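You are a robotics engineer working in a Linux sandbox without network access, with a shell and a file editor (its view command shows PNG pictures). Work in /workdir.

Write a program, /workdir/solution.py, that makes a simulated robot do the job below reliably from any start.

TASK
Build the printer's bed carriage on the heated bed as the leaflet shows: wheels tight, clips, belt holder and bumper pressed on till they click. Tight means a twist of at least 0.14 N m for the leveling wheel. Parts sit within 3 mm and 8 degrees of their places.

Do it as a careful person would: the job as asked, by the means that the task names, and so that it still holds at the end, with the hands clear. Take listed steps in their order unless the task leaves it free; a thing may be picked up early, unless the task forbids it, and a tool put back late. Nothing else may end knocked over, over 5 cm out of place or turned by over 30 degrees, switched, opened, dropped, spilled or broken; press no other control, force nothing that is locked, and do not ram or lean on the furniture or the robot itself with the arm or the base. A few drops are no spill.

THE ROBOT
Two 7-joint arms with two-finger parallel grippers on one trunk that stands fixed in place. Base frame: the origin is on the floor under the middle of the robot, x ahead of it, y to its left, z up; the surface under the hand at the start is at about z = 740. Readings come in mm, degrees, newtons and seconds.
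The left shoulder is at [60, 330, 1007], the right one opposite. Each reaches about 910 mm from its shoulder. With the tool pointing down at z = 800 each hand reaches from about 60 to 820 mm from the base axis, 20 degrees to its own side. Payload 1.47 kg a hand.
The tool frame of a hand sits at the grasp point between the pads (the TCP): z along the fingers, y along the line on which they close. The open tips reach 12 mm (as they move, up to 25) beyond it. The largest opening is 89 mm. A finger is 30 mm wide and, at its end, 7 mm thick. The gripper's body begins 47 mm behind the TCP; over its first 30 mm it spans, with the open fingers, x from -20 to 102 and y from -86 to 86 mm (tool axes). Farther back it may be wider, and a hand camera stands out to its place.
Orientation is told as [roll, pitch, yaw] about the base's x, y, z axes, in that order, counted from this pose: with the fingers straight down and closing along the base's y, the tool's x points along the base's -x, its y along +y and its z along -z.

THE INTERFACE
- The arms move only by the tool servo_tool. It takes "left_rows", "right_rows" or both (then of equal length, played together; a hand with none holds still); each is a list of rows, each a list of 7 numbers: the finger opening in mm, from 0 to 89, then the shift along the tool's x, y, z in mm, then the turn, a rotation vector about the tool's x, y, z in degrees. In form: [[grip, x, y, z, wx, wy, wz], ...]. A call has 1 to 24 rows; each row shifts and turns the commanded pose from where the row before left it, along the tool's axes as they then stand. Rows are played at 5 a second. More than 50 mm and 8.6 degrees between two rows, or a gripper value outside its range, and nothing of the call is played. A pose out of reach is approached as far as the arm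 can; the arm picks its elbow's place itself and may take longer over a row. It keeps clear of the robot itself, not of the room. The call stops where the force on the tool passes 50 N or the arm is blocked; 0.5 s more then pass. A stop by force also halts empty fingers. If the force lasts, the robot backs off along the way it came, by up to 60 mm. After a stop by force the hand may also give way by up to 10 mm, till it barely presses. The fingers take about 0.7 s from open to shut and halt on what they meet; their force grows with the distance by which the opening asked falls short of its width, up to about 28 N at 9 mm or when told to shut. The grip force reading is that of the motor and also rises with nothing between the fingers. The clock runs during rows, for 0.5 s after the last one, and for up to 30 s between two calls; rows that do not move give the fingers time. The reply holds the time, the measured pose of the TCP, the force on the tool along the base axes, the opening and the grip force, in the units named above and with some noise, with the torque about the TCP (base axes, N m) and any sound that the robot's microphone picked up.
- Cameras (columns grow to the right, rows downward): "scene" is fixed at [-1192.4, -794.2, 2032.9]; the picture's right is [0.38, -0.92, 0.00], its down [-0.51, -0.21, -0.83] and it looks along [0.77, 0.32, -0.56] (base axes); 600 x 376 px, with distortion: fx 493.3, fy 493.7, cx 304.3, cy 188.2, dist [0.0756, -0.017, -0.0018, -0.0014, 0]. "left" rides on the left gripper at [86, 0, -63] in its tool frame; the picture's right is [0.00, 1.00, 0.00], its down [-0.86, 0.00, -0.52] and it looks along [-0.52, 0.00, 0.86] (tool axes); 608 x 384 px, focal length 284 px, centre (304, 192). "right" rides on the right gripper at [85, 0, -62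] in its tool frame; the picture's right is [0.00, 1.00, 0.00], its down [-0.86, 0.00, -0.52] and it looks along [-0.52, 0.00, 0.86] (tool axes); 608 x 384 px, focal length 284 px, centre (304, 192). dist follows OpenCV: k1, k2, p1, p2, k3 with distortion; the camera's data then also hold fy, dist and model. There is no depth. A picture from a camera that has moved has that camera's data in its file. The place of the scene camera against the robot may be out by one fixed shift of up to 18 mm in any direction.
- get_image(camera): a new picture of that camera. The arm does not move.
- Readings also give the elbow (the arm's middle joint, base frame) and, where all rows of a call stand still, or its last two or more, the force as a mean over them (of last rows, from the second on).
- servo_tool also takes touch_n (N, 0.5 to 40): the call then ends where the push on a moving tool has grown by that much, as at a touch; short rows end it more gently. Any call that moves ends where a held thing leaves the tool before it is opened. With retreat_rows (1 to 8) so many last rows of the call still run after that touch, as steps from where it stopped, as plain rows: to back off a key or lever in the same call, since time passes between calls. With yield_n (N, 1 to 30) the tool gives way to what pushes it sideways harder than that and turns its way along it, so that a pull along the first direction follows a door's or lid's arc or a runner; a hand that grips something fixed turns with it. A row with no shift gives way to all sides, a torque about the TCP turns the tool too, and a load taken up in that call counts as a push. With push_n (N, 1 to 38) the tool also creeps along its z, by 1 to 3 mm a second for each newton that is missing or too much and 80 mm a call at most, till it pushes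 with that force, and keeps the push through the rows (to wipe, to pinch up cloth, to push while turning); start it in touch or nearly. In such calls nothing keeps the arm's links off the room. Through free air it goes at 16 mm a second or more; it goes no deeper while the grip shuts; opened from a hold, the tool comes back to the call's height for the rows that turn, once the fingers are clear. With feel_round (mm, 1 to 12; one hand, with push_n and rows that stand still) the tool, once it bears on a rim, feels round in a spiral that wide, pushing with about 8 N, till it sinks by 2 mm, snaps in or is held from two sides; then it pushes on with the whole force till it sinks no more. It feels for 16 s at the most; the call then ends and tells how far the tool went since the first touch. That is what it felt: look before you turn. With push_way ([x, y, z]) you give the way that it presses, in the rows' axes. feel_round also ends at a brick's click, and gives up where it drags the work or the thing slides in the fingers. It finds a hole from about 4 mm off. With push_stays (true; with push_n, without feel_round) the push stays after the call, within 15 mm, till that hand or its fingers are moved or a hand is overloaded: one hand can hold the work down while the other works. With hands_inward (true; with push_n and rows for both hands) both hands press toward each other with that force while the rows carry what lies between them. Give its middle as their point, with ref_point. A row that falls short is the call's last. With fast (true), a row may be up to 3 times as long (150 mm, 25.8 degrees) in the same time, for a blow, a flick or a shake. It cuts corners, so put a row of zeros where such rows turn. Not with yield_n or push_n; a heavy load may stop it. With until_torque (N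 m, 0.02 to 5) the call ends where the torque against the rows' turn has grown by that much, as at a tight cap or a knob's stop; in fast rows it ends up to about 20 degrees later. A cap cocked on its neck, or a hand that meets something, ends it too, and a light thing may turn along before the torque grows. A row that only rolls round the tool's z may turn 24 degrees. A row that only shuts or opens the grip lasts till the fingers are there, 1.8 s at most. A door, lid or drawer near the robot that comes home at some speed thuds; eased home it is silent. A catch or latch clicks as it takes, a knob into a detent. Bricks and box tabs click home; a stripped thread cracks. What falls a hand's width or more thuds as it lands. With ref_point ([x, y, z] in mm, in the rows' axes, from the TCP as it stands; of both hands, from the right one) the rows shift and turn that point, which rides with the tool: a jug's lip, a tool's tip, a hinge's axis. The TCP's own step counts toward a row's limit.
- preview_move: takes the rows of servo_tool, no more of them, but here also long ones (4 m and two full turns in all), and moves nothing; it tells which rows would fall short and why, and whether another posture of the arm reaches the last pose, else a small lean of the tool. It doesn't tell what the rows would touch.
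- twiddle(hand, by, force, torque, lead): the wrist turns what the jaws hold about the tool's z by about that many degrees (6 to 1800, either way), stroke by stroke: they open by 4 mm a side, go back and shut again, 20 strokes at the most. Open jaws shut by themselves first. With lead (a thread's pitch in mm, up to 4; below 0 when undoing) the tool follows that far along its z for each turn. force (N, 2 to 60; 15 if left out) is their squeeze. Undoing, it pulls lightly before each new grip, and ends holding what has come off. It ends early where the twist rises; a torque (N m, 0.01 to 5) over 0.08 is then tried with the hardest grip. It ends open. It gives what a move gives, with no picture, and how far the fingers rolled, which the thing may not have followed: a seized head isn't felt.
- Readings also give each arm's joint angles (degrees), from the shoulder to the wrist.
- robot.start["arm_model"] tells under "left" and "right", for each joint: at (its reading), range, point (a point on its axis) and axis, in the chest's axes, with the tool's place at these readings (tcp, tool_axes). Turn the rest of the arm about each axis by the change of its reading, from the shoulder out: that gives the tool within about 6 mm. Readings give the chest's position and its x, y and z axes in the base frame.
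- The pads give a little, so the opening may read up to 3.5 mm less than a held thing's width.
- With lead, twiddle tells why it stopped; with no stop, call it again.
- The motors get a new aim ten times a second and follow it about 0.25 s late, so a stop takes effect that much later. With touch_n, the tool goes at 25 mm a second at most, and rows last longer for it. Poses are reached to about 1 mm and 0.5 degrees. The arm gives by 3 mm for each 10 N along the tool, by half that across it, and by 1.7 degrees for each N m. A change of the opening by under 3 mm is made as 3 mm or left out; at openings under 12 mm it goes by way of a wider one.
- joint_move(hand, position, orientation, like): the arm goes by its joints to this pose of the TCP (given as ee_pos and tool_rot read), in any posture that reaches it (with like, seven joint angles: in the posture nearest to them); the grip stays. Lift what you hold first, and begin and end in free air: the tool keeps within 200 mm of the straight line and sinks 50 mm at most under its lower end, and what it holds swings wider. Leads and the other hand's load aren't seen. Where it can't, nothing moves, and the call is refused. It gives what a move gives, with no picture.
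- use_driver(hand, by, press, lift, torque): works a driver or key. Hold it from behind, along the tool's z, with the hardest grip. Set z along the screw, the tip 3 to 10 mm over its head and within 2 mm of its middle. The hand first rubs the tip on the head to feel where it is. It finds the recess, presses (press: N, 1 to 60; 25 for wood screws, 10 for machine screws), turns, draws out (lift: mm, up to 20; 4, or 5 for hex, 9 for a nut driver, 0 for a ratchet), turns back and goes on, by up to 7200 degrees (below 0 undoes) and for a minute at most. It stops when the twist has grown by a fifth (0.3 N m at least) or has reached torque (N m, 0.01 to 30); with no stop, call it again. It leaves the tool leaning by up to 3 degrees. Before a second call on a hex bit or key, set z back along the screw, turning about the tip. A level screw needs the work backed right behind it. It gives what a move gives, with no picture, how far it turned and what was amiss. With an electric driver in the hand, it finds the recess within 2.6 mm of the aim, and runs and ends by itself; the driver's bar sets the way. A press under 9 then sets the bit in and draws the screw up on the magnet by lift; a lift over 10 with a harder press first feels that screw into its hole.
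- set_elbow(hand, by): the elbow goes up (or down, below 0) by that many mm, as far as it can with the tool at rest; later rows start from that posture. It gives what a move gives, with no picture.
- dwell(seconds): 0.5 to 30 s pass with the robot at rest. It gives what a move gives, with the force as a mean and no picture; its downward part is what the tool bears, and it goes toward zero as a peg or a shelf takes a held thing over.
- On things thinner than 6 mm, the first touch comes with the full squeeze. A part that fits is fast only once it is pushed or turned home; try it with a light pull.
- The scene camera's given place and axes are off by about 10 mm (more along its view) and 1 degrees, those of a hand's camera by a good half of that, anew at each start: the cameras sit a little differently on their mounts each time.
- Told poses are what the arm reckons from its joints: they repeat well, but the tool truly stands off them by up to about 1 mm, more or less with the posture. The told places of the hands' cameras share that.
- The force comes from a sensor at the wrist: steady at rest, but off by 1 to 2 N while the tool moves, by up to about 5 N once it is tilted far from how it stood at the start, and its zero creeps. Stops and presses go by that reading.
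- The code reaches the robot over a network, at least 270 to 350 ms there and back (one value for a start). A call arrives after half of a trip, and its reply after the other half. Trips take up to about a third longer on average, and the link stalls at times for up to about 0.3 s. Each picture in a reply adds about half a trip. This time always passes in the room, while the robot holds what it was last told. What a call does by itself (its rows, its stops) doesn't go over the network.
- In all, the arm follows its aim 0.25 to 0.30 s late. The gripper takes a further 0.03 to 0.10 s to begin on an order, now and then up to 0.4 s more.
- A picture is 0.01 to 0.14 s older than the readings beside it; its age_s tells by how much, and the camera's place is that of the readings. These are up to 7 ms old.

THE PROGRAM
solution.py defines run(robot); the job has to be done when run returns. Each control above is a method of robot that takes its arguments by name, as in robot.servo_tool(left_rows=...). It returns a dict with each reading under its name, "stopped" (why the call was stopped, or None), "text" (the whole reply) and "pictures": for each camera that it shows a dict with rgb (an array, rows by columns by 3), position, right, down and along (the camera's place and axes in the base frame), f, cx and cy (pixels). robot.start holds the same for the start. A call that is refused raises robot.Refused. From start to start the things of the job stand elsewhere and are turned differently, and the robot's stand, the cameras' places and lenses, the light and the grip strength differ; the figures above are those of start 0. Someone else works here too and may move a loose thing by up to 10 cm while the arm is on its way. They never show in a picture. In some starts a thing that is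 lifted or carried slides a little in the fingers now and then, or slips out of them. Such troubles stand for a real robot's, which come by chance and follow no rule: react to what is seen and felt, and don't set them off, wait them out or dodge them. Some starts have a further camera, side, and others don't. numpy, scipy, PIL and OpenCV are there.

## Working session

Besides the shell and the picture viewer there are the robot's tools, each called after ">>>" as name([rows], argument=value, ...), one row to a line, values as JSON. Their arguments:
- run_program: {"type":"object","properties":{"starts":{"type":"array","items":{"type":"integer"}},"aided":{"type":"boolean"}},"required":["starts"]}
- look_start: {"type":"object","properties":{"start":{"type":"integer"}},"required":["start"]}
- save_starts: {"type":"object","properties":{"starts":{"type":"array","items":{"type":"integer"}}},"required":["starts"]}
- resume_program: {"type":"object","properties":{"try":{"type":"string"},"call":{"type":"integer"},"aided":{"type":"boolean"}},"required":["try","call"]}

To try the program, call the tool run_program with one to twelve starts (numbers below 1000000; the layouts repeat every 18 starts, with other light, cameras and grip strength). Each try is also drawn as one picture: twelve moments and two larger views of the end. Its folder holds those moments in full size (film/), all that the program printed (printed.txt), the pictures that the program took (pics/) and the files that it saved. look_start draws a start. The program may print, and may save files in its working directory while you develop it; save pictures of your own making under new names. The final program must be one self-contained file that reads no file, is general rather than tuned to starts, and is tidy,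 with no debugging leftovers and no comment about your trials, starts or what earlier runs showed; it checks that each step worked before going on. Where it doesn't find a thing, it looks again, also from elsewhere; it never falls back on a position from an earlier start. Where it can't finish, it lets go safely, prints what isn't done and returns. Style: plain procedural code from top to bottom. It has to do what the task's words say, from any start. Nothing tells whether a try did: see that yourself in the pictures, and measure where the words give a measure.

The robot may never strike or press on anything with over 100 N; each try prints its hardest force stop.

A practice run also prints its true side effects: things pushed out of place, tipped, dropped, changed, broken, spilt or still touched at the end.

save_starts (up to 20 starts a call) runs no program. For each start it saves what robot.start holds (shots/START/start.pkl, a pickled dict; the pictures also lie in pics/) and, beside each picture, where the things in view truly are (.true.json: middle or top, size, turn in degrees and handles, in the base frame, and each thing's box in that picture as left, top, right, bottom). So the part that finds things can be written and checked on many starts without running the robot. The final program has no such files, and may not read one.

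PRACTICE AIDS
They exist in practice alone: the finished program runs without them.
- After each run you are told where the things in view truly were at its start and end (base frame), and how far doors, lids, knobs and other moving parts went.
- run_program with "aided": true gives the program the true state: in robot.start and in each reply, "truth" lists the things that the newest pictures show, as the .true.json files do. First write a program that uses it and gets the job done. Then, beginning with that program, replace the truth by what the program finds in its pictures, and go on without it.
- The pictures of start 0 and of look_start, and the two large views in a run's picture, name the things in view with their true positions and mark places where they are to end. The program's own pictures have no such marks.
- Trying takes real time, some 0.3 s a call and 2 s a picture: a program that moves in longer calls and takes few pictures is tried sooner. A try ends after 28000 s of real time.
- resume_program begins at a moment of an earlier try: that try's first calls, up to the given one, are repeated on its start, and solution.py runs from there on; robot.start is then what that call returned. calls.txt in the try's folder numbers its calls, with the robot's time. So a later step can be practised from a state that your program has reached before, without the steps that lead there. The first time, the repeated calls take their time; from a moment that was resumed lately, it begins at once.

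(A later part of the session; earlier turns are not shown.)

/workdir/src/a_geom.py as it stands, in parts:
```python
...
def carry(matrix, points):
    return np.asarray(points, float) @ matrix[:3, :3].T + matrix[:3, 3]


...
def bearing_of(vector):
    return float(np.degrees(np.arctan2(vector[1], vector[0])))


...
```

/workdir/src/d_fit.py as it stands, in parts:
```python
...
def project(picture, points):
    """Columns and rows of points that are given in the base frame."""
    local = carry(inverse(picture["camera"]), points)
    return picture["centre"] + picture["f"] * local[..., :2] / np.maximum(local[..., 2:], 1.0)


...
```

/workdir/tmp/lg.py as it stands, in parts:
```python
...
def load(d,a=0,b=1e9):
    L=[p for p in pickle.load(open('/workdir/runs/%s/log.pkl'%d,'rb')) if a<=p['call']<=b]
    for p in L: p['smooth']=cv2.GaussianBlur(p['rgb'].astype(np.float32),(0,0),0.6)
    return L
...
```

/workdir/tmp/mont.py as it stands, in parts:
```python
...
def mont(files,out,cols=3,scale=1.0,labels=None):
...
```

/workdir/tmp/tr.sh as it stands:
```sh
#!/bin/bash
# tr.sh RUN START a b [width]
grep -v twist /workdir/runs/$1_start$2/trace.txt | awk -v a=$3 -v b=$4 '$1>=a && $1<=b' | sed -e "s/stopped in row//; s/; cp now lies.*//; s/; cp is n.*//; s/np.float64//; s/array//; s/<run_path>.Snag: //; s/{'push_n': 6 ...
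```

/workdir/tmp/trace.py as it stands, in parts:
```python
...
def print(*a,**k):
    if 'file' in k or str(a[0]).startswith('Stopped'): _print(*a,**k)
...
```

```bash
cd /workdir && cat src/e_arms.py && cat tmp/trace.py tmp/drop.py
```

```text
# ---------------------------------------------------------------- what stands where, and where a hand fits

SHOULDERS = {"left": np.array([60.0, 330.0, 1007.0]), "right": np.array([60.0, -330.0, 1007.0])}
UPPER_ARM, FOREARM, WRIST_OFFSET, HAND_LENGTH = 297.7, 351.2, 76.0, 247.0
FINGERS_DOWN = pose(turn=(180, 0, 0))
WIDE_OPEN = 89.0
FINGER = model([box((-15, 15), (0, 7), (-12, 0)), box((-15, 15), (0, 13), (-50, -12))], (), 3.0)
LINKAGE = model([body([(x, y, z) for x in (-10, 10) for y, z in ((0, -47), (13, -47), (46, -72), (30, -95))])],
                (), 12.0)
PALM = model([box((-25, 25), (-50, 50), (-90, -44)), box((-37, 37), (-48, 48), (-200, -90)),
              box((-56, -30), (-16, 16), (-118, -84)), box((76, 108), (-16, 16), (-98, -56))], (), 14.0)
MAP_CORNER, MAP_SIZE = np.array([0, -900]), (1300, 1800)
cell = {}


class Snag(Exception):
    """A step went wrong in a way that calls for a new look and a new try."""


def new_thing(kind, place, state, **more):
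    thing = {"kind": kind, "shape": SHAPES.get(kind), "place": place, "state": state, "quality": 0.0,
             "doubtful": False, "examined": False, **more}
    cell["things"].append(thing)
    return thing


def forget(thing):
    cell["things"] = [other for other in cell["things"] if other is not thing]


def things_that_are(state, kind=None):
    return [thing for thing in cell["things"] if thing["state"] == state and kind in (None, thing["kind"])]


def only(kind):
    return next(thing for thing in cell["things"] if thing["kind"] == kind)


def middle_of(thing):
    points = thing["shape"]["points"]
    return carry(thing["place"], (points.min(0) + points.max(0)) / 2)


def lose(thing):
    """Drop a thing that is not as it was thought to be, and keep its place in mind for a new look."""
    forget(thing)
    cell["lost"].append(middle_of(thing))
    cell["vain"].append(middle_of(thing))


def height_map(margin, without=None):
    """The top of everything on the table, mm by mm, grown sideways by the margin.

    The back of the table, beyond the farthest of the job's things, counts as cluttered.
    """
    heights = np.full(MAP_SIZE, TABLE, np.float32)
    solids = [carry(thing["place"], each["points"]) for thing in cell["things"] if thing is not without
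              for each in thing["shape"]["bodies"]]
    for points in sorted(solids, key=lambda points: points[:, 2].max()):
        outline = cv2.convexHull(np.round(4 * (points[:, :2] - MAP_CORNER)[:, ::-1]).astype(np.int32))
        cv2.fillConvexPoly(heights, outline, points[:, 2].max(), shift=2)
        cv2.polylines(heights, [outline], True, points[:, 2].max(), int(2 * margin), shift=2)
    backs = [carry(thing["place"], thing["shape"]["points"])[:, 0].max() for thing in cell["things"]
             if thing["kind"] != "leaflet"]
    clutter = int(max(backs, default=MAP_SIZE[0]) + 70 - margin)
    heights[clutter:] = np.maximum(heights[clutter:], TABLE + 70)
    return heights


def height_at(heights, points):
    cells = np.round(points[..., :2] - MAP_CORNER).astype(int).clip(0, np.array(MAP_SIZE) - 1)
    return heights[cells[..., 0], cells[..., 1]]


def headroom(heights, poses, points):
    """For each pose, how far the points that ride with it stay above the map."""
    world = points.astype(np.float32) @ poses[:, :3, :3].transpose(0, 2, 1) + poses[:, None, :3, 3]
    return (world[..., 2] - height_at(heights, world)).min(1)


def tip_reach(opening):
    """How far the finger tips stand beyond the TCP."""
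    return 25.0 - 12.8 * ((opening - 18) / 71) ** 2


def on_both_fingers(points, opening):
    return np.vstack([(points + (0, opening / 2, tip_reach(opening))) * (1, side, 1) for side in SIDES])


def hand_points(opening):
    return np.vstack([PALM["at"], on_both_fingers(LINKAGE["at"], opening)])


def wrists_of(hand, poses):
    """The middle of the wrist, and the twist of the last joint, for each pose."""
    axis = poses[:, :3, 2]
    flange = poses[:, :3, 3] - HAND_LENGTH * axis
    away = (flange - SHOULDERS[hand]) * (1, 1, 0)
    away /= np.linalg.norm(away, axis=1, keepdims=True)
    away -= ((away * axis).sum(1) / (1 - axis[:, 2]))[:, None] * (axis - UP)
    twists = np.arctan2((away * poses[:, :3, 1]).sum(1), (away * poses[:, :3, 0]).sum(1))
    return flange - WRIST_OFFSET * away, np.degrees(twists)


def arm_strain(hand, poses):
    """How awkward each pose, and the place above it, is for the arm: endless if out of reach."""
    wrists, twists = wrists_of(hand, poses)
    spans = [np.linalg.norm(wrists + lift * UP - SHOULDERS[hand], axis=1) for lift in (0, 50)]
    near, far = np.min(spans, 0), np.max(spans, 0)
    idle = other_hand(hand)
    apart = np.min([np.linalg.norm((poses[:, :3, 3] - back * poses[:, :3, 2] - spot)[:, :2], axis=1)
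                    for back in (0, HAND_LENGTH + 40) for spot in (SHOULDERS[idle], parking(idle)[:3, 3])], 0)
    cost = (np.maximum(far - 620, 0) / 15 + np.maximum(210 - near, 0) / 30 + np.maximum(380 - apart, 0) / 40
            + np.maximum(np.abs(twists) - 100, 0) / 30 + np.abs(twists) / 500)
    return np.where((far < 644) & (near > 148) & (apart > 280) & (np.abs(twists) < 165) & (wrists[:, 0] > 90),
                    cost, np.inf)


def clearance_maps(without=None):
    return {margin: height_map(margin, without) for margin in (1, 5, 10, 22)}


def strain(hand, poses, openings, maps):
    """The arm's strain plus a cost for passing close to things: endless where the hand does not fit."""
    cost = arm_strain(hand, poses)
    chosen = np.flatnonzero(np.isfinite(cost))
    poses = poses[chosen]
    fingers = np.vstack([on_both_fingers(FINGER["at"], opening) for opening in openings])
    bulk = hand_points(max(openings))
    wrists = wrists_of(hand, poses)[0]
    fits = ((headroom(maps[1], poses, fingers) > 0.8) & (headroom(maps[10], poses, bulk) > 7)
            & (wrists[:, 2] - height_at(maps[22], wrists) > 70))
    tight = 1.5 * (headroom(maps[5], poses, fingers) < 0.8) + 1.5 * (headroom(maps[22], poses, bulk) < 14)
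    cost[chosen] += np.where(fits, tight, np.inf)
    return cost


# ---------------------------------------------------------------- moving the arms

def order(control, **arguments):
    try:
        cell["reply"] = getattr(cell["robot"], control)(**arguments)
    except cell["robot"].Refused as refusal:
        raise Snag(f"the robot refused: {refusal}") from refusal
    cell["clicked"] |= "heard: snap" in cell["reply"]["text"]
    return cell["reply"]


def reading(hand, name):
    return cell["reply"][f"{hand}_{name}"]


def tool(hand):
    matrix = pose(reading(hand, "ee_pos"))
    turned = Rotation.from_euler("xyz", reading(hand, "tool_rot"), degrees=True).as_matrix()
    matrix[:3, :3] = turned @ np.diag([-1, 1, -1])
    return matrix


def hand_pose(position, side, lean=0.0):
    """The tool with its camera toward the bearing side; a lean above 0 lifts the camera."""
    return level(*position, side) @ pose(turn=(0, -lean, 0)) @ FINGERS_DOWN


def sign_of(hand):
    return float(np.sign(SHOULDERS[hand][1]))


def other_hand(hand):
    return HANDS[hand == "left"]


def outward(hand, position):
    return bearing_of(np.asarray(position)[:2] - SHOULDERS[hand][:2])


def tilt_and_side(matrix):
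    """The turn that tilts the tool from straight down, and its camera's bearing before that."""
    tilt = turn_between(-UP, matrix[:3, 2])
    return tilt, bearing_of(pose(turn=-tilt)[:3, :3] @ matrix[:3, 0])


def wrist_twist(hand, matrix):
    return float(wrists_of(hand, matrix[None])[1][0])


def line_between(start, goal, stride, spins=0):
    """Poses along the straight line, with so many whole turns added to the shortest one."""
    tilts, sides = zip(tilt_and_side(start), tilt_and_side(goal))
    swing = wrap(sides[1] - sides[0]) + 360 * spins
    way = goal[:3, 3] - start[:3, 3]
    count = int(max(length(way) / stride, (length(tilts[1] - tilts[0]) + abs(swing)) / 8.3)) + 1
    return [pose(start[:3, 3] + k * way, tilts[0] + k * (tilts[1] - tilts[0]))
            @ hand_pose((0, 0, 0), sides[0] + k * swing) for k in np.arange(1, count + 1) / count]


def play(hand, poses, grip=None, **options):
    """Send the hand through closely spaced poses; true if it got to the last."""
    if grip is not None:
        cell["grip"][hand] = float(np.clip(grip, 0, WIDE_OPEN))
    steps = [inverse(one) @ other for one, other in zip([cell["aim"][hand], *poses], poses)]
    rows = [[float(value) for value in (cell["grip"][hand], *step[:3, 3], *turn_of(step))] for step in steps]
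    for first in range(0, len(rows), 24):
        reply = order("servo_tool", **{f"{hand}_rows": rows[first:first + 24]}, **options)
        if reply["stopped"] or "out of reach" in reply["text"]:
            cell["aim"][hand] = tool(hand)
            return False
    cell["aim"][hand] = poses[-1]
    return True


def lines_through(start, goals, stride):
    poses = [start]
    for goal in goals:
        poses += line_between(poses[-1], goal, stride)
    return poses[1:]


def move(hand, *goals, stride=45.0, **options):
    return play(hand, lines_through(cell["aim"][hand], goals, stride), **options)


def set_grip(hand, opening):
    return move(hand, cell["aim"][hand], grip=opening)


def settle(hand, goal, within=0.5):
    """Go to the goal and correct the aim until the measured pose meets it."""
    move(hand, goal)
    for _ in range(3):
        miss = inverse(tool(hand)) @ goal
        if flat_gap(tool(hand), goal) < within and length(miss[:3, 3]) < 0.9 and length(turn_of(miss)) < within + 0.15:
            break
        move(hand, cell["aim"][hand] @ pose(0.85 * miss[:3, 3], 0.7 * turn_of(miss)))
    cell["aim"][hand] = goal


def upright_posture(hand, matrix):
    """Joint angles for a tool that points straight down, with the elbow up."""
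    out = length(matrix[:2, 3] - SHOULDERS[hand][:2]) - WRIST_OFFSET
    up = matrix[2, 3] + HAND_LENGTH - SHOULDERS[hand][2]
    span, slope = np.hypot(out, up), np.degrees(np.arctan2(out, up))
    upper, fore = (np.degrees(np.arccos(np.clip((one ** 2 + span ** 2 - other ** 2) / (2 * one * span), -1, 1)))
                   for one, other in ((UPPER_ARM, FOREARM), (FOREARM, UPPER_ARM)))
    shoulder = slope - upper - 10.2
    elbow = slope + fore + 12.8 - shoulder
    return [float(angle) for angle in (-sign_of(hand) * outward(hand, matrix[:3, 3]), shoulder, 0, elbow, 0,
                                       180 - shoulder - elbow, sign_of(hand) * wrist_twist(hand, matrix))]


def straighten(hand, goal):
    """Turn the hand to the goal by the joints, which also puts the elbow up."""
    order("joint_move", hand=hand, position=goal[:3, 3].tolist(), like=upright_posture(hand, goal),
          orientation=[0.0, 0.0, float(wrap(bearing_of(goal[:3, 0]) + 180))])
    cell["aim"][hand] = tool(hand)


def calmed(matrix):
    """The pose with its tilt cut down to one at which the wrist spins safely."""
    tilt, side = tilt_and_side(matrix)
    return pose(matrix[:3, 3], tilt * min(1, 35 / max(length(tilt), 1))) @ hand_pose((0, 0, 0), side)


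def route(hand, goal):
    """Poses to the goal that spin the wrist within its range and pass low over all that is in the way."""
    start = cell["aim"][hand]
    twist = sign_of(hand) * reading(hand, "joint angles")[6]
    twist += wrap(wrist_twist(hand, start) - twist)
    swing = wrist_twist(hand, goal) - twist + outward(hand, goal[:3, 3]) - outward(hand, start[:3, 3])
    spins = round((swing - wrap(tilt_and_side(goal)[1] - tilt_and_side(start)[1])) / 360)
    poses = np.array([start, *line_between(start, calmed(start), 40),
                      *line_between(calmed(start), calmed(goal), 40, spins), *line_between(calmed(goal), goal, 40)])
    points = [hand_points(cell["grip"][hand]), on_both_fingers(FINGER["points"], reading(hand, "width"))]
    if cell["held"]:
        points.append(carry(cell["held"]["grasp"], cell["held"]["shape"]["at"][::5]))
    heights = np.maximum(height_map(25), TABLE + 18)
    offsets = wrists_of(hand, poses)[0] - SHOULDERS[hand]
    spans = np.linalg.norm(offsets[:, :2], axis=1)
    within_reach = spans.clip(160, np.sqrt(644 ** 2 - offsets[:, 2] ** 2))
    poses[1:, :2, 3] += (offsets[:, :2] * (within_reach / spans - 1)[:, None])[1:]
    rises = maximum_filter1d(np.maximum(12 - headroom(heights, poses, np.vstack(points)), 0), 3)
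    return lines_through(start, [raised(each, rise) for each, rise in zip(poses, rises)] + [goal],
                         30 if cell["held"] else 48)


def follow(hand, goal, grip=None):
    if not play(hand, route(hand, goal), grip):
        raise Snag(f"the {hand} hand was stopped on its way")


def waypoint(hand, matrix):
    """An upright pose near this one, high, within easy reach and well short of the leaflet."""
    spot = np.array([*matrix[:2, 3], np.clip(matrix[2, 3], 900, 1000)])
    for leaflet in things_that_are("fixed", "leaflet"):
        spot -= max(0, carry(inverse(leaflet["place"]), spot)[0] + 90) * leaflet["place"][:3, 0]
    away = outward(hand, spot)
    spot[:2] = (SHOULDERS[hand] + np.clip(length((spot - SHOULDERS[hand])[:2]), 280, 600) * heading(away))[:2]
    return hand_pose(spot, away + np.clip(wrist_twist(hand, matrix), -150, 150))


def go_empty(hand, goal, grip):
    """Take an empty hand to a pose; on a long way, or if the elbow has wandered, by the joints."""
    misfit = np.abs(np.array(reading(hand, "joint angles")) - upright_posture(hand, waypoint(hand, goal)))
    if misfit[[0, 2]].max() > 45 or misfit[6] > 120:
        follow(hand, waypoint(hand, cell["aim"][hand]))
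        straighten(hand, waypoint(hand, goal))
    follow(hand, goal, grip)


def parking(hand):
    return hand_pose((300, sign_of(hand) * 560, 1000), sign_of(hand) * 45)


def park(hand):
    if flat_gap(tool(hand), parking(hand)) > 20:
        go_empty(hand, parking(hand), WIDE_OPEN)


def travel(hand, goal, grip):
    """Take an empty hand to a pose in free air, with the other one out of its way."""
    park(other_hand(hand))
    cell["busy"] = hand
    go_empty(hand, goal, grip)


# ---- development tracing (not part of the final program)
import pickle,time,traceback
np.set_printoptions(precision=1,suppress=True,linewidth=200)
LOG=[];TR=open('trace.txt','w');NCALL=[0]
def tr(*a):
    print('%4d %4.0f'%(NCALL[0],cell['reply']['clock']),*a,file=TR,flush=True)
def extra(r):
    return ' '.join(l[:170] for l in r['text'].split('\n') if not l.startswith(('left_','right_','chest','clock','head','left joints','right joints','stops so far')))
def near_truth(at):
    T=[t for t in (cell.get('truth') or []) if 'centre' in t]
    if not T: return ''
    t=min(T,key=lambda t:length(np.array(t['centre'])-at));return 'TRUE %s %s y%s t%s'%(t['name'][-7:],np.array(t['centre'])-at,t.get('yaw'),t.get('tilt'))
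class Spy:
    def __init__(s,r): s.r=r;s.start=r.start;s.Refused=r.Refused
    def __getattr__(s,k):
        def call(**kw):
            NCALL[0]+=1
            r=getattr(s.r,k)(**kw)
            if k=='get_image': cell['truth']=r.get('truth');return r
            h=kw.get('hand') or ('left' if 'left_rows' in kw else 'right');e=extra(r);cell['reply']=r
            if e.strip() and (k!='joint_move' or r['stopped']): tr('   >',h[0],tool(h)[:3,3],'F',force_on(h),'w',r[h+'_width'],{a:b for a,b in kw.items() if 'rows' not in a},e.replace('the commanded pose','cp').replace('the force on the tool changed by as much as was asked','touch')[:150])
            return r
        return call
def wrapf(name,before=None,after=None):
    f=globals()[name]
    def g(*a,**k):
        if before: before(*a,**k)
        r=f(*a,**k)
        if after: after(r,*a,**k)
        return r
    globals()[name]=g
def keep(p,h):
    LOG.append({k:v for k,v in p.items() if k!='smooth'}|{'blockers':list(p['blockers']),'truth':cell.get('truth'),'call':NCALL[0],'held':cell['held'] and {k:v for k,v in cell['held'].items() if k!='shape'},'things':[{k:v for k,v in t.items() if k!='shape'} for t in cell['things']]})
wrapf('take_picture',after=keep)
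wrapf('install',before=lambda k,b,o:(tr('==',k,o[:2,3]),STATES.__setitem__(NCALL[0],pickle.dumps({a:b for a,b in cell.items() if a not in('robot','reply','things','truth')}|{'things':[{k:v for k,v in t.items() if k!='shape'} for t in cell['things']]}))))
STATES={}
wrapf('plan_next_move',after=lambda p,*a:tr('plan',p['hand'],'seat' if p['seating'] else 'RELAY' if p['opening']-p['width']>9 else 'RESCUE',p['start'][:3,3],p['goal'][:3,3],'lean %.0f/%.0f cost %.1f'%(lean_of(p['start']@p['grasp']),lean_of(p['goal']@p['grasp']),p['cost'])))
def _meas(r,p,t,s):
    tr('measure',t['kind'],None if r is None else (r[:3,3]-t['place'][:3,3],turn_of(r@inverse(t['place']))[2].round(1)),near_truth(middle_of(dict(t,place=t['place'] if r is None else r))))
wrapf('measure',after=_meas)
def true_in_hand(h):
    H=cell['held'];T=[t for t in (cell.get('truth') or []) if 'centre' in t and H['kind'] in t['name']]
    if not T: return None
    t=min(T,key=lambda t:length(np.array(t['centre'])-tool(h)[:3,3]));return carry(inverse(tool(h)),t['centre']),wrap(t['yaw']-tilt_and_side(tool(h))[1]),t.get('tilt')
def _pk(r,p):
    h=p['hand'];tr('held w',reading(h,'width'));take_picture(h);cell['t0']=true_in_hand(h)
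wrapf('pick',after=_pk)
def slid(h):
    a,b=cell.get('t0'),true_in_hand(h)
    if a and b: tr('SLID' if abs((b[0]-a[0])[2])>1.8 or length(b[0]-a[0])>3.5 else 'kept',cell['held']['kind'],b[0]-a[0],'yaw %.0f'%wrap(b[1]-a[1]),'tilt',a[2],b[2],'w',reading(h,'width'))
def _lg(h,place,state):
    if state=='loose': take_picture(h);slid(h)
wrapf('let_go',before=_lg)
wrapf('enter',before=lambda h,*a:slid(h),after=lambda r,h,g,*a:tr('enter',r,tool(h)[:3,3]-g[:3,3]))
wrapf('mean_twist',after=lambda r,h,p:tr('twist %.2f'%r,force_on(h)))
wrapf('turning_range',after=lambda r,w:tr('turn',r[0],'%.0f %.0f lean %.0f'%(r[2],r[3],lean_of(r[1]))))
wrapf('recover',before=lambda:tr('RECOVER',traceback.format_exc().strip().split('\n')[-1]))
wrapf('ease',before=lambda h,u:tr('ease',force_on(h)-u) if length(force_on(h)-u)>8 else 0)
wrapf('find_workplace',after=lambda r:tr('found',only('bed')['place'][:3,3],{k:missing(k) for k in COLOURS if missing(k)}))
_run=run
def run(robot):
    try: _run(Spy(robot))
    except BaseException:
        tr(traceback.format_exc());raise
    finally:
        tr('END');pickle.dump(LOG,open('log.pkl','wb'));pickle.dump(STATES,open('states.pkl','wb'))
def _st(r,k,p,sp,s):
    m=lambda P:middle_of({'shape':SHAPES[k],'place':P})
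    tr('stray' if len(sp)>1 else 'exam',k,'%.2f'%r[0][0],m(r[0][1])-only('bed')['place'][:3,3],rest_of(k,r[0][1]),'askew' if askew({'kind':k,'place':r[0][1]}) else 'flat',near_truth(m(r[0][1])))
wrapf('find_strays',after=_st)

_print=print
def print(*a,**k):
    if 'file' in k or str(a[0]).startswith('Stopped'): _print(*a,**k)
wrapf('search_plate',after=lambda r,s:tr('plate at',[(t['place'][:3,3],t['place'][2,:3]*57,near_truth(middle_of(t))) for t in things_that_are('loose','plate')]))


# ---- development: let parts fall over the bed
RNG=np.random.default_rng();DONE=set();_seat=seat
_tighten=tighten
def tighten(w):
    if cell.get('dropped'): _tighten(w)
def seat(base,offset):
    H=cell['held'];h=H['hand'];k=H['kind'];key=(k,tuple(np.round(offset[:2,3])))
    if key not in DONE and RNG.random()<{'cover':.9,'wheel':.6,'tall spacer':.2,'clip':.3,'bearing':.3,'plate':.2,'short spacer':.5}.get(k,.7):
        DONE.add(key);goal=raised(base['place']@offset@inverse(H['grasp']),ENTRIES[k][0]+12)
        P=route(h,goal);ok=[i for i,p in enumerate(P) if i>2 and (flat_gap(p,goal)>25 or i==len(P)-1)]
        i=RNG.choice(ok);j=max(0,i-8)
        if j: play(h,P[:j])
        Q=P[j:i+2];st=[inverse(a)@b for a,b in zip([cell['aim'][h],*Q],Q)]
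        rows=[[float(v) for v in (0 if n+j<i-1 else H['width']+15,*s[:3,3],*turn_of(s))] for n,s in enumerate(st)]
        order('servo_tool',**{h+'_rows':rows});cell['aim'][h]=tool(h);tr('DROP',k,tool(h)[:3,3]-only('bed')['place'][:3,3]);set_grip(h,0)
        cell['dropped']=True;raise Snag('dropped')
    DONE.add(key)
    return _seat(base,offset)
_install=install
def install(k,b,o):
    cell['looks']=0;cell['dropped']=False
    try: _install(k,b,o)
    except Snag as e:
        tr('GAVE UP',e)
        if k in('cover','plate') or 'spacer' in k: raise
        for t in things_that_are('loose',k):
            if t['doubtful'] or t['examined']: forget(t)
        new_thing(k,level(1200,800,740),'gone')
_look=look_for
def look_for(k,s):
    cell['looks']+=not things_that_are('loose',k) or bool(cell['lost'])
    if cell['looks']>3: cell['lost']=[];raise Snag('still not seen')
    _look(k,s)
```

```bash
cd /workdir && for s in 72 74 75 77 79 82 83 85 87 89; do echo "--- $s"; ls runs/035_start$s | tr '\n' ' '; echo; tail -3 runs/035_start$s/printed.txt | cut -c1-200; done; tmp/tr.sh 035 82 50 110 220 | head -60
```

```text
--- 72
calls.txt film film.png log.pkl pics printed.txt solution.py states.pkl trace.txt 
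--- 74
calls.txt film film.png log.pkl pics printed.txt solution.py states.pkl trace.txt 
Stopped: the cover could not be fitted. Not done: cover, tall spacer, tall spacer, tall spacer, short spacer, plate, wheel, wheel, wheel, wheel, bearing, bearing, bearing, clip, clip, clip, bumper, ho
--- 75
calls.txt film film.png log.pkl pics printed.txt solution.py states.pkl trace.txt 
--- 77
calls.txt film film.png log.pkl pics printed.txt solution.py states.pkl trace.txt 
--- 79
calls.txt film film.png log.pkl pics printed.txt solution.py states.pkl trace.txt 
--- 82
calls.txt film film.png log.pkl pics printed.txt solution.py states.pkl trace.txt 
Stopped: the cover could not be fitted. Not done: cover, tall spacer, tall spacer, tall spacer, short spacer, plate, wheel, wheel, wheel, wheel, bearing, bearing, bearing, clip, clip, clip, bumper, ho
--- 83
calls.txt film film.png log.pkl pics printed.txt solution.py states.pkl trace.txt 
--- 85
calls.txt film film.png log.pkl pics printed.txt solution.py states.pkl trace.txt 
--- 87
calls.txt film film.png log.pkl pics printed.txt solution.py states.pkl trace.txt 
--- 89
calls.txt film film.png log.pkl pics printed.txt solution.py states.pkl trace.txt 
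 56 128 found [492. -50.1 749. ] {}
 56 128 == cover [85. 85.]
 56 128 plan left seat [463.4 444.1 740. ] [576.9 34.9 749. ] lean -0/0 cost 4.0
 58 149 measure cover (([-0.1, 0.4, -0. ]), (0.3)) TRUE l cover [ 0.1 -1. 0. ] y-125.0 t0
 64 158 held w 19.9
 67 162 DROP cover [ 22.7 275.2 73.7]
 68 164 RECOVER dropped
 80 191 exam cover 0.76 [ -6.7 351.8 -1. ] 0 flat TRUE l cover [-0.3 -0.6 0. ] y-139.0 t0
 80 191 plan left RESCUE [495.2 318. 740. ] [453.7 359.6 740. ] lean 0/0 cost 5.9
 82 200 measure cover (([-0.3, 0.1, -0. ]), (0.4)) TRUE l cover [-0.1 -0.6 0.1] y-139.0 t0
 86 207 RECOVER the left hand does not hold the part
 98 234 exam cover 0.73 [ -8.9 353.2 -1.2] 0 flat TRUE l cover [-0. -0. 0.2] y-140.0 t0
 98 234 plan left RESCUE [493.1 319.4 739.8] [310.5 43.7 740. ] lean 0/0 cost 6.5
 102 248 measure cover (([-0. , -0.5, -0. ]), (-0.1)) TRUE l cover [0. 0.5 0.2] y-140.0 t0
 109 259 held w 22.4
```

```bash
cd /workdir && tmp/tr.sh 035 82 109 170 220 | head -40; cat tmp/x4.py; cat tmp/lg.py; cat tmp/w10.py
```

```text
 109 259 held w 22.4
 115 272 > l [313.9 30.2 768.8] F [-0.3 0.5 0.8] w 22.1 T3 12 touch
 116 272 kept cover [0.6 0. 0. ] yaw 1 tilt 0 0 w 22.1
 116 272 RECOVER the left hand does not hold the part
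 122 288 > l [485.6 308. 768.4] F [-0.3 0.2 0.4] w 22.1 T3 12 touch
 123 288 kept cover [ 1. 0.5 -0.4] yaw 2 tilt 0 0 w 22.1
 124 290 > l [485.3 308.2 768.4] F [-0.2 0.3 0.2] w 22.1 T4.0 2 touch
 136 318 exam cover 0.73 [-11.9 354.6 -1.1] 0 flat TRUE l cover [-0. -0.4 0.1] y-137.0 t0
 136 318 plan left RESCUE [489. 321.4 739.9] [309.4 43.4 740. ] lean -0/-0 cost 6.4
 138 329 measure cover (([ 0.2, -0.2, -0. ]), (-0.5)) TRUE l cover [-0. -0.3 0.1] y-137.0 t0
 142 337 RECOVER the left hand does not hold the part
 144 340 RECOVER still not seen
 146 344 RECOVER still not seen
 148 347 RECOVER still not seen
 150 350 RECOVER still not seen
 152 354 RECOVER still not seen
 154 358 RECOVER still not seen
 156 361 GAVE UP the cover could not be fitted
 159 368 END
from lg import *
import time
# the recorded overturned covers: are they found, and is there a plan?
for run,call in (('033_start7',67),('033_start13',83),('033_start17',81)):
    L=load(run,call-20,call+10);S=pickle.load(open('/workdir/runs/%s/states.pkl'%run,'rb'));cell.update(pickle.loads(S[min(S)]));cell['held']=None
    p=[q for q in L if q['call']==call][0];cell['things']=[dict(t,shape=SHAPES[t['kind']]) for t in p['things']]
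    t0=time.time();note_parts(p);t1=time.time()
    for t in things_that_are('loose','cover'): print(run,rest_of('cover',t['place']),middle_of(t),'q %.2f'%t['quality'],[x['centre'] for x in p['truth'] if 'cover' in x['name']],'%.1fs'%(t1-t0))
    goal=only('bed')['place']@level(85,85,0)
    for k in range(4):
        if not things_that_are('loose','cover'): print('none');break
        t0=time.time();pl=plan_next_move('cover',goal);print('  ',pl['hand'],pl['seating'],rest_of('cover',pl['goal']),pl['goal'][:3,3],'w',pl['width'],'cost %.1f lean %.0f/%.0f %.0fs'%(pl['cost'],lean_of(pl['start']@pl['grasp']),lean_of(pl['goal']@pl['grasp']),time.time()-t0))
        pl['part']['place']=pl['goal'];cell['busy']=pl['hand']
        if pl['seating']: break
from dev import *
def load(d,a=0,b=1e9):
    L=[p for p in pickle.load(open('/workdir/runs/%s/log.pkl'%d,'rb')) if a<=p['call']<=b]
    for p in L: p['smooth']=cv2.GaussianBlur(p['rgb'].astype(np.float32),(0,0),0.6)
    return L
def upright(im): return im[::-1,::-1]
if __name__=='__main__':
    L=load(sys.argv[1]);a,b=int(sys.argv[2]),int(sys.argv[3]);ims=[];lab=[]
    for p in L:
        if a<=p['call']<=b:
            H=p['held']
            if H and len(sys.argv)>4:
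                q=dict(p,blockers=p['blockers'][:1]);ims.append(upright(overlay(q,SHAPES[H['kind']],p['tool']@H['grasp'],300,25)).copy());lab.append(str(p['call']))
            elif len(sys.argv)<=4: ims.append(p['rgb'][:,:,::-1].copy());lab.append(str(p['call']))
    mont(ims,'a.png',5 if len(sys.argv)>4 else 3,1.0,lab)
from lg import *
def restore(run,call):
    L=load(run);S=pickle.load(open('/workdir/runs/%s/states.pkl'%run,'rb'));k=max(c for c in S if c<=call);cell.update(pickle.loads(S[k]))
    p=[q for q in L if q['call']<=call][-1];cell['things']=[dict(t,shape=SHAPES[t['kind']]) for t in p['things']];cell['held']=None
    return L,p
if __name__=='__main__':
    L,p=restore('030_start5',376)
    for t in cell['things']:
        if 'spacer' in t['kind'] or t['kind'] in('bed','rest','rack','plate'): print(t['kind'],t['state'],t['place'][:3,3],t.get('doubtful'),t['quality'])
    ps=[q for q in L if 352<=q['call']<=376];print([q['call'] for q in ps])
    mont([q['rgb'][:,:,::-1].copy() for q in ps[:2]+ps[-2:]],'a.png',2,1.0,[str(q['call']) for q in ps[:2]+ps[-2:]])
```

View /workdir/runs/035_start82/film.png

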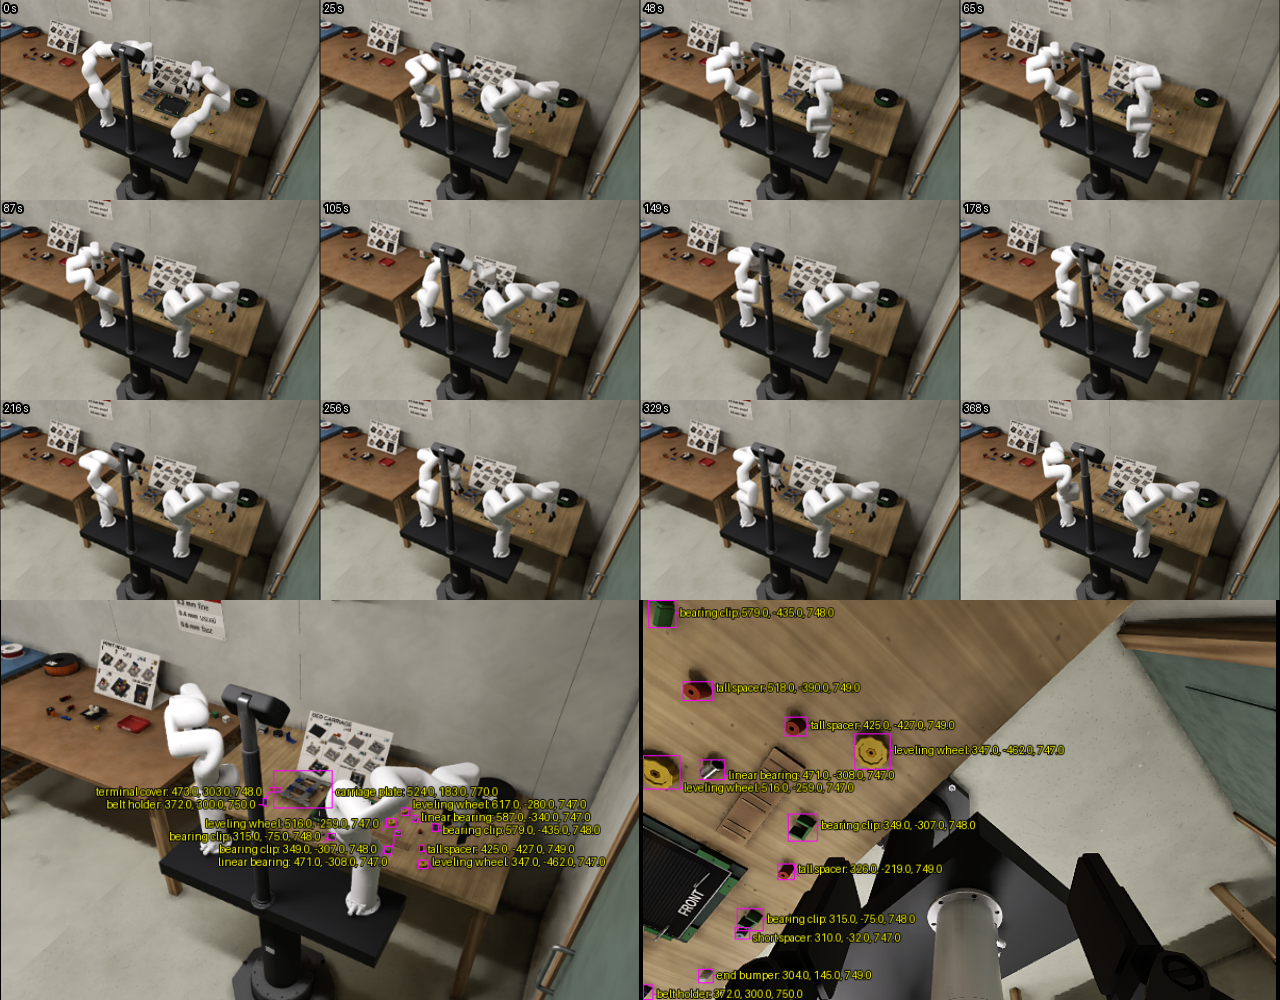

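```bash
cd /workdir && tmp/tr.sh 035 75 570 700 200 | head -50; echo; tmp/tr.sh 035 87 720 830 200 | head -50
```

```text
 570 1207 measure plate (([0.2, 0.2, 0.1]), (0.1)) TRUE e plate [-0.4 -1.4 0.2] y-90.0 t0
 570 1207 kept bearing [0.9 0.3 0.6] yaw -1 tilt 0 0 w 23.9
 572 1212 > l [642.8 58.3 805.3] F [-0.2 0. 0.8] w 23.9 T4.0 14 touch
 572 1212 enter True [ 0.2 -0.2 -0.2]
 576 1217 measure bearing (([0.1, 0.4, 0.5]), (-0.1)) TRUE bearing [-0.7 -0.8 -1.1] y-90.0 t8
 576 1217 == bearing [-34.3 42. ]
 576 1217 plan right seat [773.3 -84.4 740. ] [608. 142.3 773.1] lean 15/15 cost 2.6
 583 1233 measure bearing (([-0.2, 0.1, -0. ]), (1.8)) TRUE bearing [-0.1 0.3 -0.5] y49.0 t0
 588 1242 held w 23.9
 591 1247 DROP bearing [-2.9 0.4 92.1]
 592 1248 RECOVER dropped
 609 1287 exam bearing 0.39 [ 28.6 243.7 -3.1] 0 askew TRUE bearing [ 0.3 -2.1 1.1] y75.0 t47
 609 1287 plan left RELAY [670.6 343.4 738.5] [465. 175. 740.] lean -7/0 cost 7.0
 611 1295 measure bearing (([-1., 0., -0.]), (-2.9)) TRUE bearing [ 1.3 -2. 1.1] y75.0 t47
 613 1300 > l [675. 346.9 774.8] F [-0.2 -0.3 0.9] w 27.7 T6 9 touch
 613 1300 RECOVER a finger met something
 635 1342 exam bearing 0.37 [ 29.3 244.2 -0.8] 0 askew TRUE bearing [-0.4 -2.6 -1.2] y75.0 t49
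 635 1342 plan left RELAY [671.5 344.6 740.8] [465. 175. 740.] lean -7/0 cost 6.6
 637 1350 measure bearing None TRUE bearing [-0.4 -2.6 -1.2] y75.0 t49
 637 1350 RECOVER the bearing is not where it was
 659 1392 exam bearing 0.41 [ 29. 244. -1.5] 0 askew TRUE bearing [-0. -2.3 -0.5] y75.0 t49
 659 1392 plan left RELAY [671.6 345.2 740.1] [465. 175. 740.] lean 0/-5 cost 7.7
 663 1406 measure bearing (([-0.9, 0.6, -0. ]), (2.0)) TRUE bearing [ 0.9 -2.9 -0.5] y75.0 t49
 663 1406 RECOVER no room for the fingers at the bearing
 665 1411 plan left RELAY [670.6 345.8 740.1] [465. 175. 740.] lean 25/30 cost 8.2
 669 1423 measure bearing (([ 0.8, -2. , -0. ]), (-0.7)) TRUE bearing [ 0.1 -1. -0.5] y75.0 t49
 676 1434 held w 14.8
 678 1437 > l [591.1 282.6 812.3] F [0.1 0.2 0.6] w 0.0 {} 9 the held thing left the tool
 678 1437 RECOVER the left hand was stopped on its way
 680 1441 RECOVER still not seen
 682 1444 RECOVER still not seen
 684 1448 RECOVER still not seen
 686 1452 RECOVER still not seen
 688 1455 RECOVER still not seen
 690 1458 GAVE UP the bearing could not be fitted
 690 1458 == clip [34.3 42. ]
 690 1458 plan right RELAY [483.3 -62.6 748. ] [450. -5. 740.] lean 60/-30 cost 6.5
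 695 1476 measure clip (([-0.1, -0. , -0. ]), (0.0)) TRUE ng clip [0.3 0.6 0. ] y-43.0 t90

 724 1596 > r [593.3 -42.7 804.4] F [0.1 0.1 0.3] w 24.0 T4.0 14 touch
 724 1596 enter True [ 0.6 0.8 -0.1]
 728 1601 measure bearing (([ 0.3, 0.7, -0.5]), (0.0)) TRUE bearing [-0. 1.2 -0. ] y-90.0 t2
 728 1601 == bearing [-34.3 42. ]
 728 1601 plan right seat [ 730. -159.7 740. ] [558.3 40. 773. ] lean -0/0 cost 2.7
 730 1604 measure bearing (([ 5.4, -2. , 0. ]), (0.5)) TRUE bearing [ 3.5 -3.4 0.5] y-91.0 t45
 736 1615 held w 24.0
 739 1621 DROP bearing [ 3.8 -2.9 90.2]
 740 1622 RECOVER dropped
 767 1678 exam bearing 0.30 [ 36.8 209.9 -1. ] 0 askew TRUE bearing [ 0.5 -0.5 0.1] y87.0 t127
 767 1678 plan left RELAY [627.6 208.9 740.5] [510. 205. 740.] lean -1/5 cost 4.9
 769 1684 measure bearing None TRUE bearing [ 0.5 -0.5 0.1] y87.0 t127
 769 1684 RECOVER the bearing is not where it was
 799 1748 exam bearing 0.27 [ 37.3 211. -1.8] 0 flat TRUE bearing [-0. -1.6 0.8] y87.0 t127
 799 1748 plan left RELAY [629. 210.6 739.7] [510. 205. 740.] lean 0/0 cost 6.3
 801 1754 measure bearing (([-0.6, -0.7, 0. ]), (7.5)) TRUE bearing [ 0.5 -0.8 0.8] y87.0 t127
 804 1760 > l [628.7 210.3 770.7] F [ 0.2 -0.3 4.3] w 27.5 T6 9 touch
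 804 1760 RECOVER a finger met something
```

```bash
cd /workdir/tmp && cat dev.py | head -50; cat > y1.py <<'E'
from lg import *
ims=[];lab=[]
for run,a,b in (('035_start75',595,612),('035_start87',755,770)):
    L=load(run,a,b)
    for p in L[-3:]:
        ims.append(p['rgb'][:,:,::-1].copy());lab.append(run[-2:]+' '+str(p['call']))
mont(ims,'a.png',3,1.0,lab)
E
python3 y1.py; cat ../src/b_model.py ../src/c_shapes.py
```

```text
import glob,sys,pickle
exec(''.join(open(f).read() for f in sorted(glob.glob('/workdir/src/[a-y]_*.py'))))
from mont import mont
np.set_printoptions(precision=2,suppress=True,linewidth=170)
def conv(p):
    C=np.eye(4);C[:3,:3]=np.stack([p['right'],p['down'],p['along']],1);C[:3,3]=p['position']
    q=dict(p);q.update(camera=C,centre=np.array([303.5,191.5]),blockers=[],smooth=cv2.GaussianBlur(p['rgb'].astype(np.float32),(0,0),0.6))
    if 'tcp' in p:
        T=np.eye(4);T[:3,:3]=p['R'];T[:3,3]=p['tcp'];q['tool']=T
        w=p['w']/2;q['blockers']=[([box((-17,17),(s*(w-1),s*(w+14)),(-60,15 if w>40 else 26)) for s in (-1,1)],T)]
    return q
def overlay(p,shape,P,size=380,pad=6,c=None,r=None,dots=True):
    uv=project(p,carry(P,shape['points']));
    if c is None: c=(uv.min(0)+uv.max(0))/2;r=(uv.max(0)-uv.min(0)).max()/2+pad
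    k=size/2/r;M=np.array([[-k,0,size/2+k*c[0]],[0,-k,size/2+k*c[1]]])
    im=cv2.warpAffine(p['rgb'][:,:,::-1],M,(size,size),flags=cv2.INTER_CUBIC);im=np.clip(255*(im/255.)**0.75,0,255).astype('u1')
    pts,n=visible_edges(p,shape,P)
    if dots:
      for u in project(p,carry(P,pts)):
        q=M@[*u,1];cv2.circle(im,(int(q[0]*8),int(q[1]*8)),7,(255,255,0),-1,cv2.LINE_AA,3)
    return im
def report(pics,shape,P,minn=8):
    # least-squares offset of every flat face / radius from the edge residuals
    import collections
    rows=[];keys={}
    for p,PP in zip(pics,P if isinstance(P,list) else [P]*len(pics)):
        pts,nr=visible_edges(p,shape,PP)
        if len(pts)<5: continue
        px,rates=edge_rates(p,pts,nr,PP,PP[:3,:3]);off,st=nearest_edges(edge_profiles(p,px,nr,5),1.6)
        from scipy.spatial import cKDTree
        idx=cKDTree(shape['at']).query(pts)[1]
        for j,i in enumerate(idx):
            e={}
            for n in {tuple(shape['one'][i].round(3)),tuple(shape['other'][i].round(3))}:
                n=np.array(n);a=np.abs(n).argmax()
                k=('xyz'[a],round(pts[j][a],1)) if abs(n[a])>0.999 else ('r',)
                n=np.abs(n) if abs(n[a])>0.999 else n
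                e[keys.setdefault(k,len(keys))]=rates[j,:3]@n
            rows.append((e,off[j],st[j]))
    A=np.zeros((len(rows),len(keys)))
    for i,(e,_,_) in enumerate(rows):
        for k,v in e.items(): A[i,k]=v
    b=np.array([r[1] for r in rows]);w0=np.array([r[2] for r in rows]);x=np.zeros(len(keys))
    for it in range(10):
        w=w0/(1+((b-A@x)/0.7)**2);x=np.linalg.solve(A.T@(A*w[:,None])+3*np.eye(len(x)),A.T@(w*b))
    print('   ',' '.join('%s%s:%+.2f'%(k[0],k[1] if len(k)>1 else '',x[i]) for k,i in sorted(keys.items()) if (w*(A[:,i]!=0)).sum()>minn))
# ---------------------------------------------------------------- models

def body(points):
    """A convex body: corners, face planes, and edges with their two face normals."""
    points = np.asarray(points, float)
    hull = ConvexHull(points)
    normals = hull.equations[:, :3]
    edges = []
    for face, corners in enumerate(hull.simplices):
        for k, other in enumerate(hull.neighbors[face]):
            if other > face and normals[face] @ normals[other] < 0.9999:
                edges.append([*points[np.delete(corners, k)], normals[face], normals[other]])
    return {"points": points[hull.vertices], "edges": np.array(edges),
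            "planes": np.unique(hull.equations.round(5), axis=0)}


def box(xs, ys, zs):
    return body(list(itertools.product(xs, ys, zs)))


def circle(x, y, z, radius, sides=24):
    return np.array([(x, y, z) + radius * heading(360 * k / sides) for k in range(sides)])


def lathe(x, y, profile, place=np.eye(4), sides=24):
    rings = [circle(x, y, z, radius, sides) for z, radius in profile]
    return body(carry(place, np.vstack(rings)))


def line_mark(corners, normal=UP):
    """A closed line on a face, such as the rim of a hole."""
    corners = np.asarray(corners, float)
    ends = np.roll(corners, 1, axis=0)
    return np.array([[a, b, normal, normal] for a, b in zip(corners, ends)])


def model(bodies, marks=(), step=1.2):
    """Bodies and marks, with sample points along all their edges."""
    rows = []
    for a, b, one, other in np.vstack([each["edges"] for each in bodies] + list(marks)):
        span = length(b - a)
        count = max(1, round(span / step))
        sharp = one @ other < 0.8 or one @ other > 0.9999
        for k in range(count):
            rows.append([*(a + (b - a) * (k + 0.5) / count), *((b - a) / span), *one, *other, sharp])
    rows = np.array(rows)
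    return {"bodies": bodies, "points": np.vstack([each["points"] for each in bodies]),
            "at": rows[:, :3], "way": rows[:, 3:6], "one": rows[:, 6:9], "other": rows[:, 9:12],
            "sharp": rows[:, 12] > 0}


SIDES = (-1, 1)
CORNERS = [(85, 85), (85, -85), (-85, -85), (-85, 85)]
SEATS = [(34.3, 42), (0, -42), (-34.3, 42)]
BED_TOP = 749.0
SCREW_HEIGHT = 28.0
REST_HEIGHT = 24.0
ON_ITS_SIDE = pose((0, 0, 7.5), (0, 90, 0))


def both_sides(xs, ys, zs):
    return [box(xs, side * np.array(ys), zs) for side in SIDES]


def spacer_model(height):
    return model([lathe(0, 0, [(0, 8), (height, 8)])],
                 [line_mark(circle(0, 0, height, 2.4, 12)), line_mark(circle(0, 0, 0, 2.4, 12), -UP)])


def seat_bodies(x, y):
    bodies = [box((x - 15.7, x + 15.7), (y - 11.3, y + 11.3), (4, 9.5))]
    for along, across in itertools.product(SIDES, SIDES):
        bodies.append(box((x + along * 8.6, x + along * 15.7), (y + across * 11, y + across * 15), (4, 9.5)))
    return bodies


JIG_BLOCKS = [each for side in SIDES for xs, ys in itertools.permutations([(110.7, 124), (57.8, 102)])
              for each in both_sides(side * np.array(xs), ys, (-4, 2))]
SHAPES = {
    "cover": model([box((-9, 9), (-20, 8.5), (0, 3)), box((1, 21), (-45, -20), (0, 16))],
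                   [line_mark(circle(0, 0, 3, 2.5, 12))], 1.5),
    "short spacer": spacer_model(15),
    "tall spacer": spacer_model(18),
    "wheel": model([lathe(0, 0, [(0, 18.8), (14, 18.8)], sides=40)],
                   [line_mark(circle(0, 0, 14, 2.0, 12)), line_mark(circle(0, 0, 0, 2.0, 12), -UP)], 1.5),
    "bearing": model([lathe(0, 0, [(-12, 7.5), (12, 7.5)], ON_ITS_SIDE)],
                     [line_mark(carry(ON_ITS_SIDE, circle(0, 0, 12 * end, 5.8, 16)), end * heading(0))
                      for end in SIDES]),
    "clip": model([box((-8, 8), (-15, 15), (18.5, 22))] + both_sides((-8, 8), (12, 15), (0, 18.5))),
    "bumper": model([lathe(0, 0, [(0, 8), (16, 8), (18, 6)])]),
    "holder": model([box((-9, 9), (-15, 15), (0, 10))] + both_sides((-9, 9), (1.3, 11), (10, 20))),
    "plate": model(
        [box(side * np.array([74, 96]), (-97, 97), (0, 4)) for side in SIDES]
        + both_sides((-74, 74), (27, 57), (0, 4)) + [box((-12.5, 12.5), (-27, 27), (0, 4))]
        + [each for seat in SEATS for each in seat_bodies(*seat)]
        + [lathe(0, 8 * side, [(4, 2), (9, 2)], sides=12) for side in SIDES]
        + [lathe(-85, 0, [(4, 2.5), (11.5, 2.5)], sides=12)],
        [line_mark(circle(x, y, 4, 2.75, 12)) for x, y in CORNERS], 2.0),
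    "bed": model(
        [box((-124, 124), (-124, 124), (-9, -4)), box((-109.7, 109.7), (-109.7, 109.7), (-4, 0)),
         box((90.2, 102), (44.2, 61.8), (0, 7))] + JIG_BLOCKS
        + [lathe(x, y, [(0, 2), (SCREW_HEIGHT - 0.3, 2)], sides=12) for x, y in CORNERS], (), 3.0),
    "rest": model([box(side * np.array([45, 66]), (-77, 77), (0, REST_HEIGHT)) for side in SIDES], (), 10.0),
    "rack": model([box((-22, 22), (-87, 87), (0, 8))], (), 10.0),
    "leaflet": model([box((0.65 * z - 15, 205), (-220, 220), (z - 15, z)) for z in range(15, 285, 15)], (), 200.0),
}
```

View /workdir/tmp/a.png

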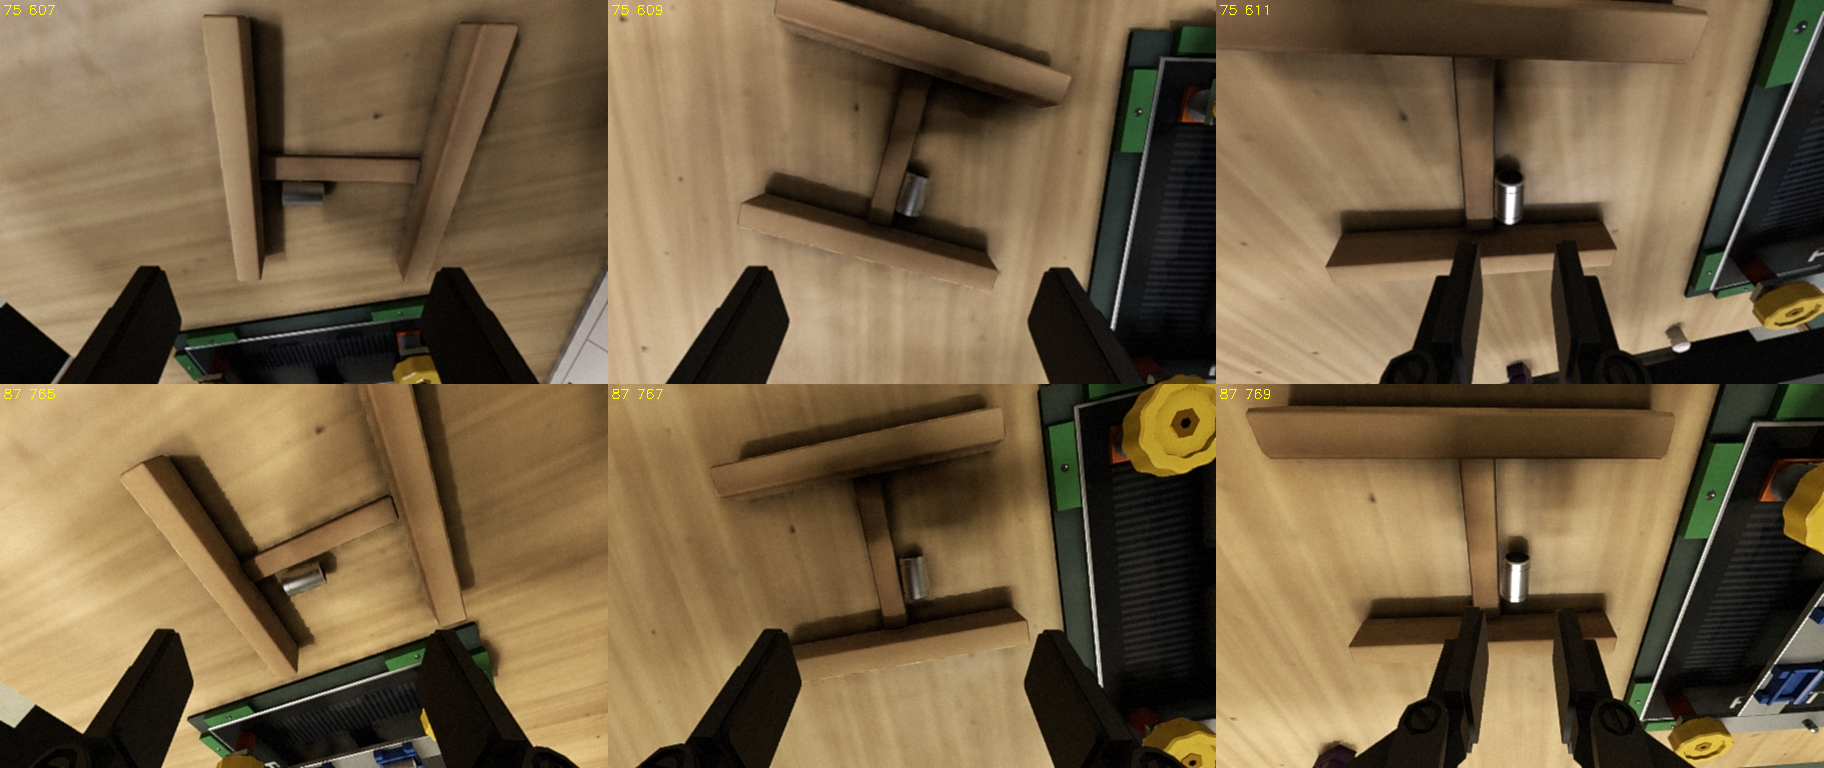

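```bash
cd /workdir/tmp && cat > y2.py <<'E'
from lg import *
ims=[];lab=[]
for run,a,b in (('035_start75',595,612),('035_start87',755,770)):
    L=load(run,a,b)
    rest=[t for t in L[-1]['things'] if t['kind']=='rest'][0]['place']
    print(rest[:3,3],bearing_of(rest[:3,0]),[t for t in L[-1]['truth'] if 'rest' in t['name']])
    for p in L[-4:]:
        # top view at heights
        for z in (6,):
            k=3;gx,gy=np.meshgrid(np.arange(-80,80,1/k),np.arange(-90,90,1/k))
            W=carry(rest,np.stack([gx,gy,0*gx+z],-1));uv=project(p,W).astype('f4')
            im=cv2.remap(p['rgb'][:,:,::-1],uv,None,cv2.INTER_LINEAR)
            for v in range(-80,80,10):
                cv2.line(im,(int((v+80)*k),0),(int((v+80)*k),8),(255,255,0));cv2.line(im,(0,int((v+90)*k)),(8,int((v+90)*k)),(255,255,0))
            for v in (-6,6): cv2.line(im,(0,int((v+90)*k)),(480,int((v+90)*k)),(0,255,255))
            ims.append(im);lab.append(run[-2:]+' '+str(p['call']))
mont(ims,'a.png',4,1.0,lab)
E
python3 y2.py
```

```text
[697.5 352.5 740. ] -15.000000000000002 [{'name': 'carriage rest', 'centre': [696.0, 352.0, 752.0], 'size': [150.0, 126.0, 24.0], 'yaw': -105.0, 'tilt': 0, 'foot_top_z': [740.0, 764.0]}]
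[645.  227.5 740. ] 0.0 []
```

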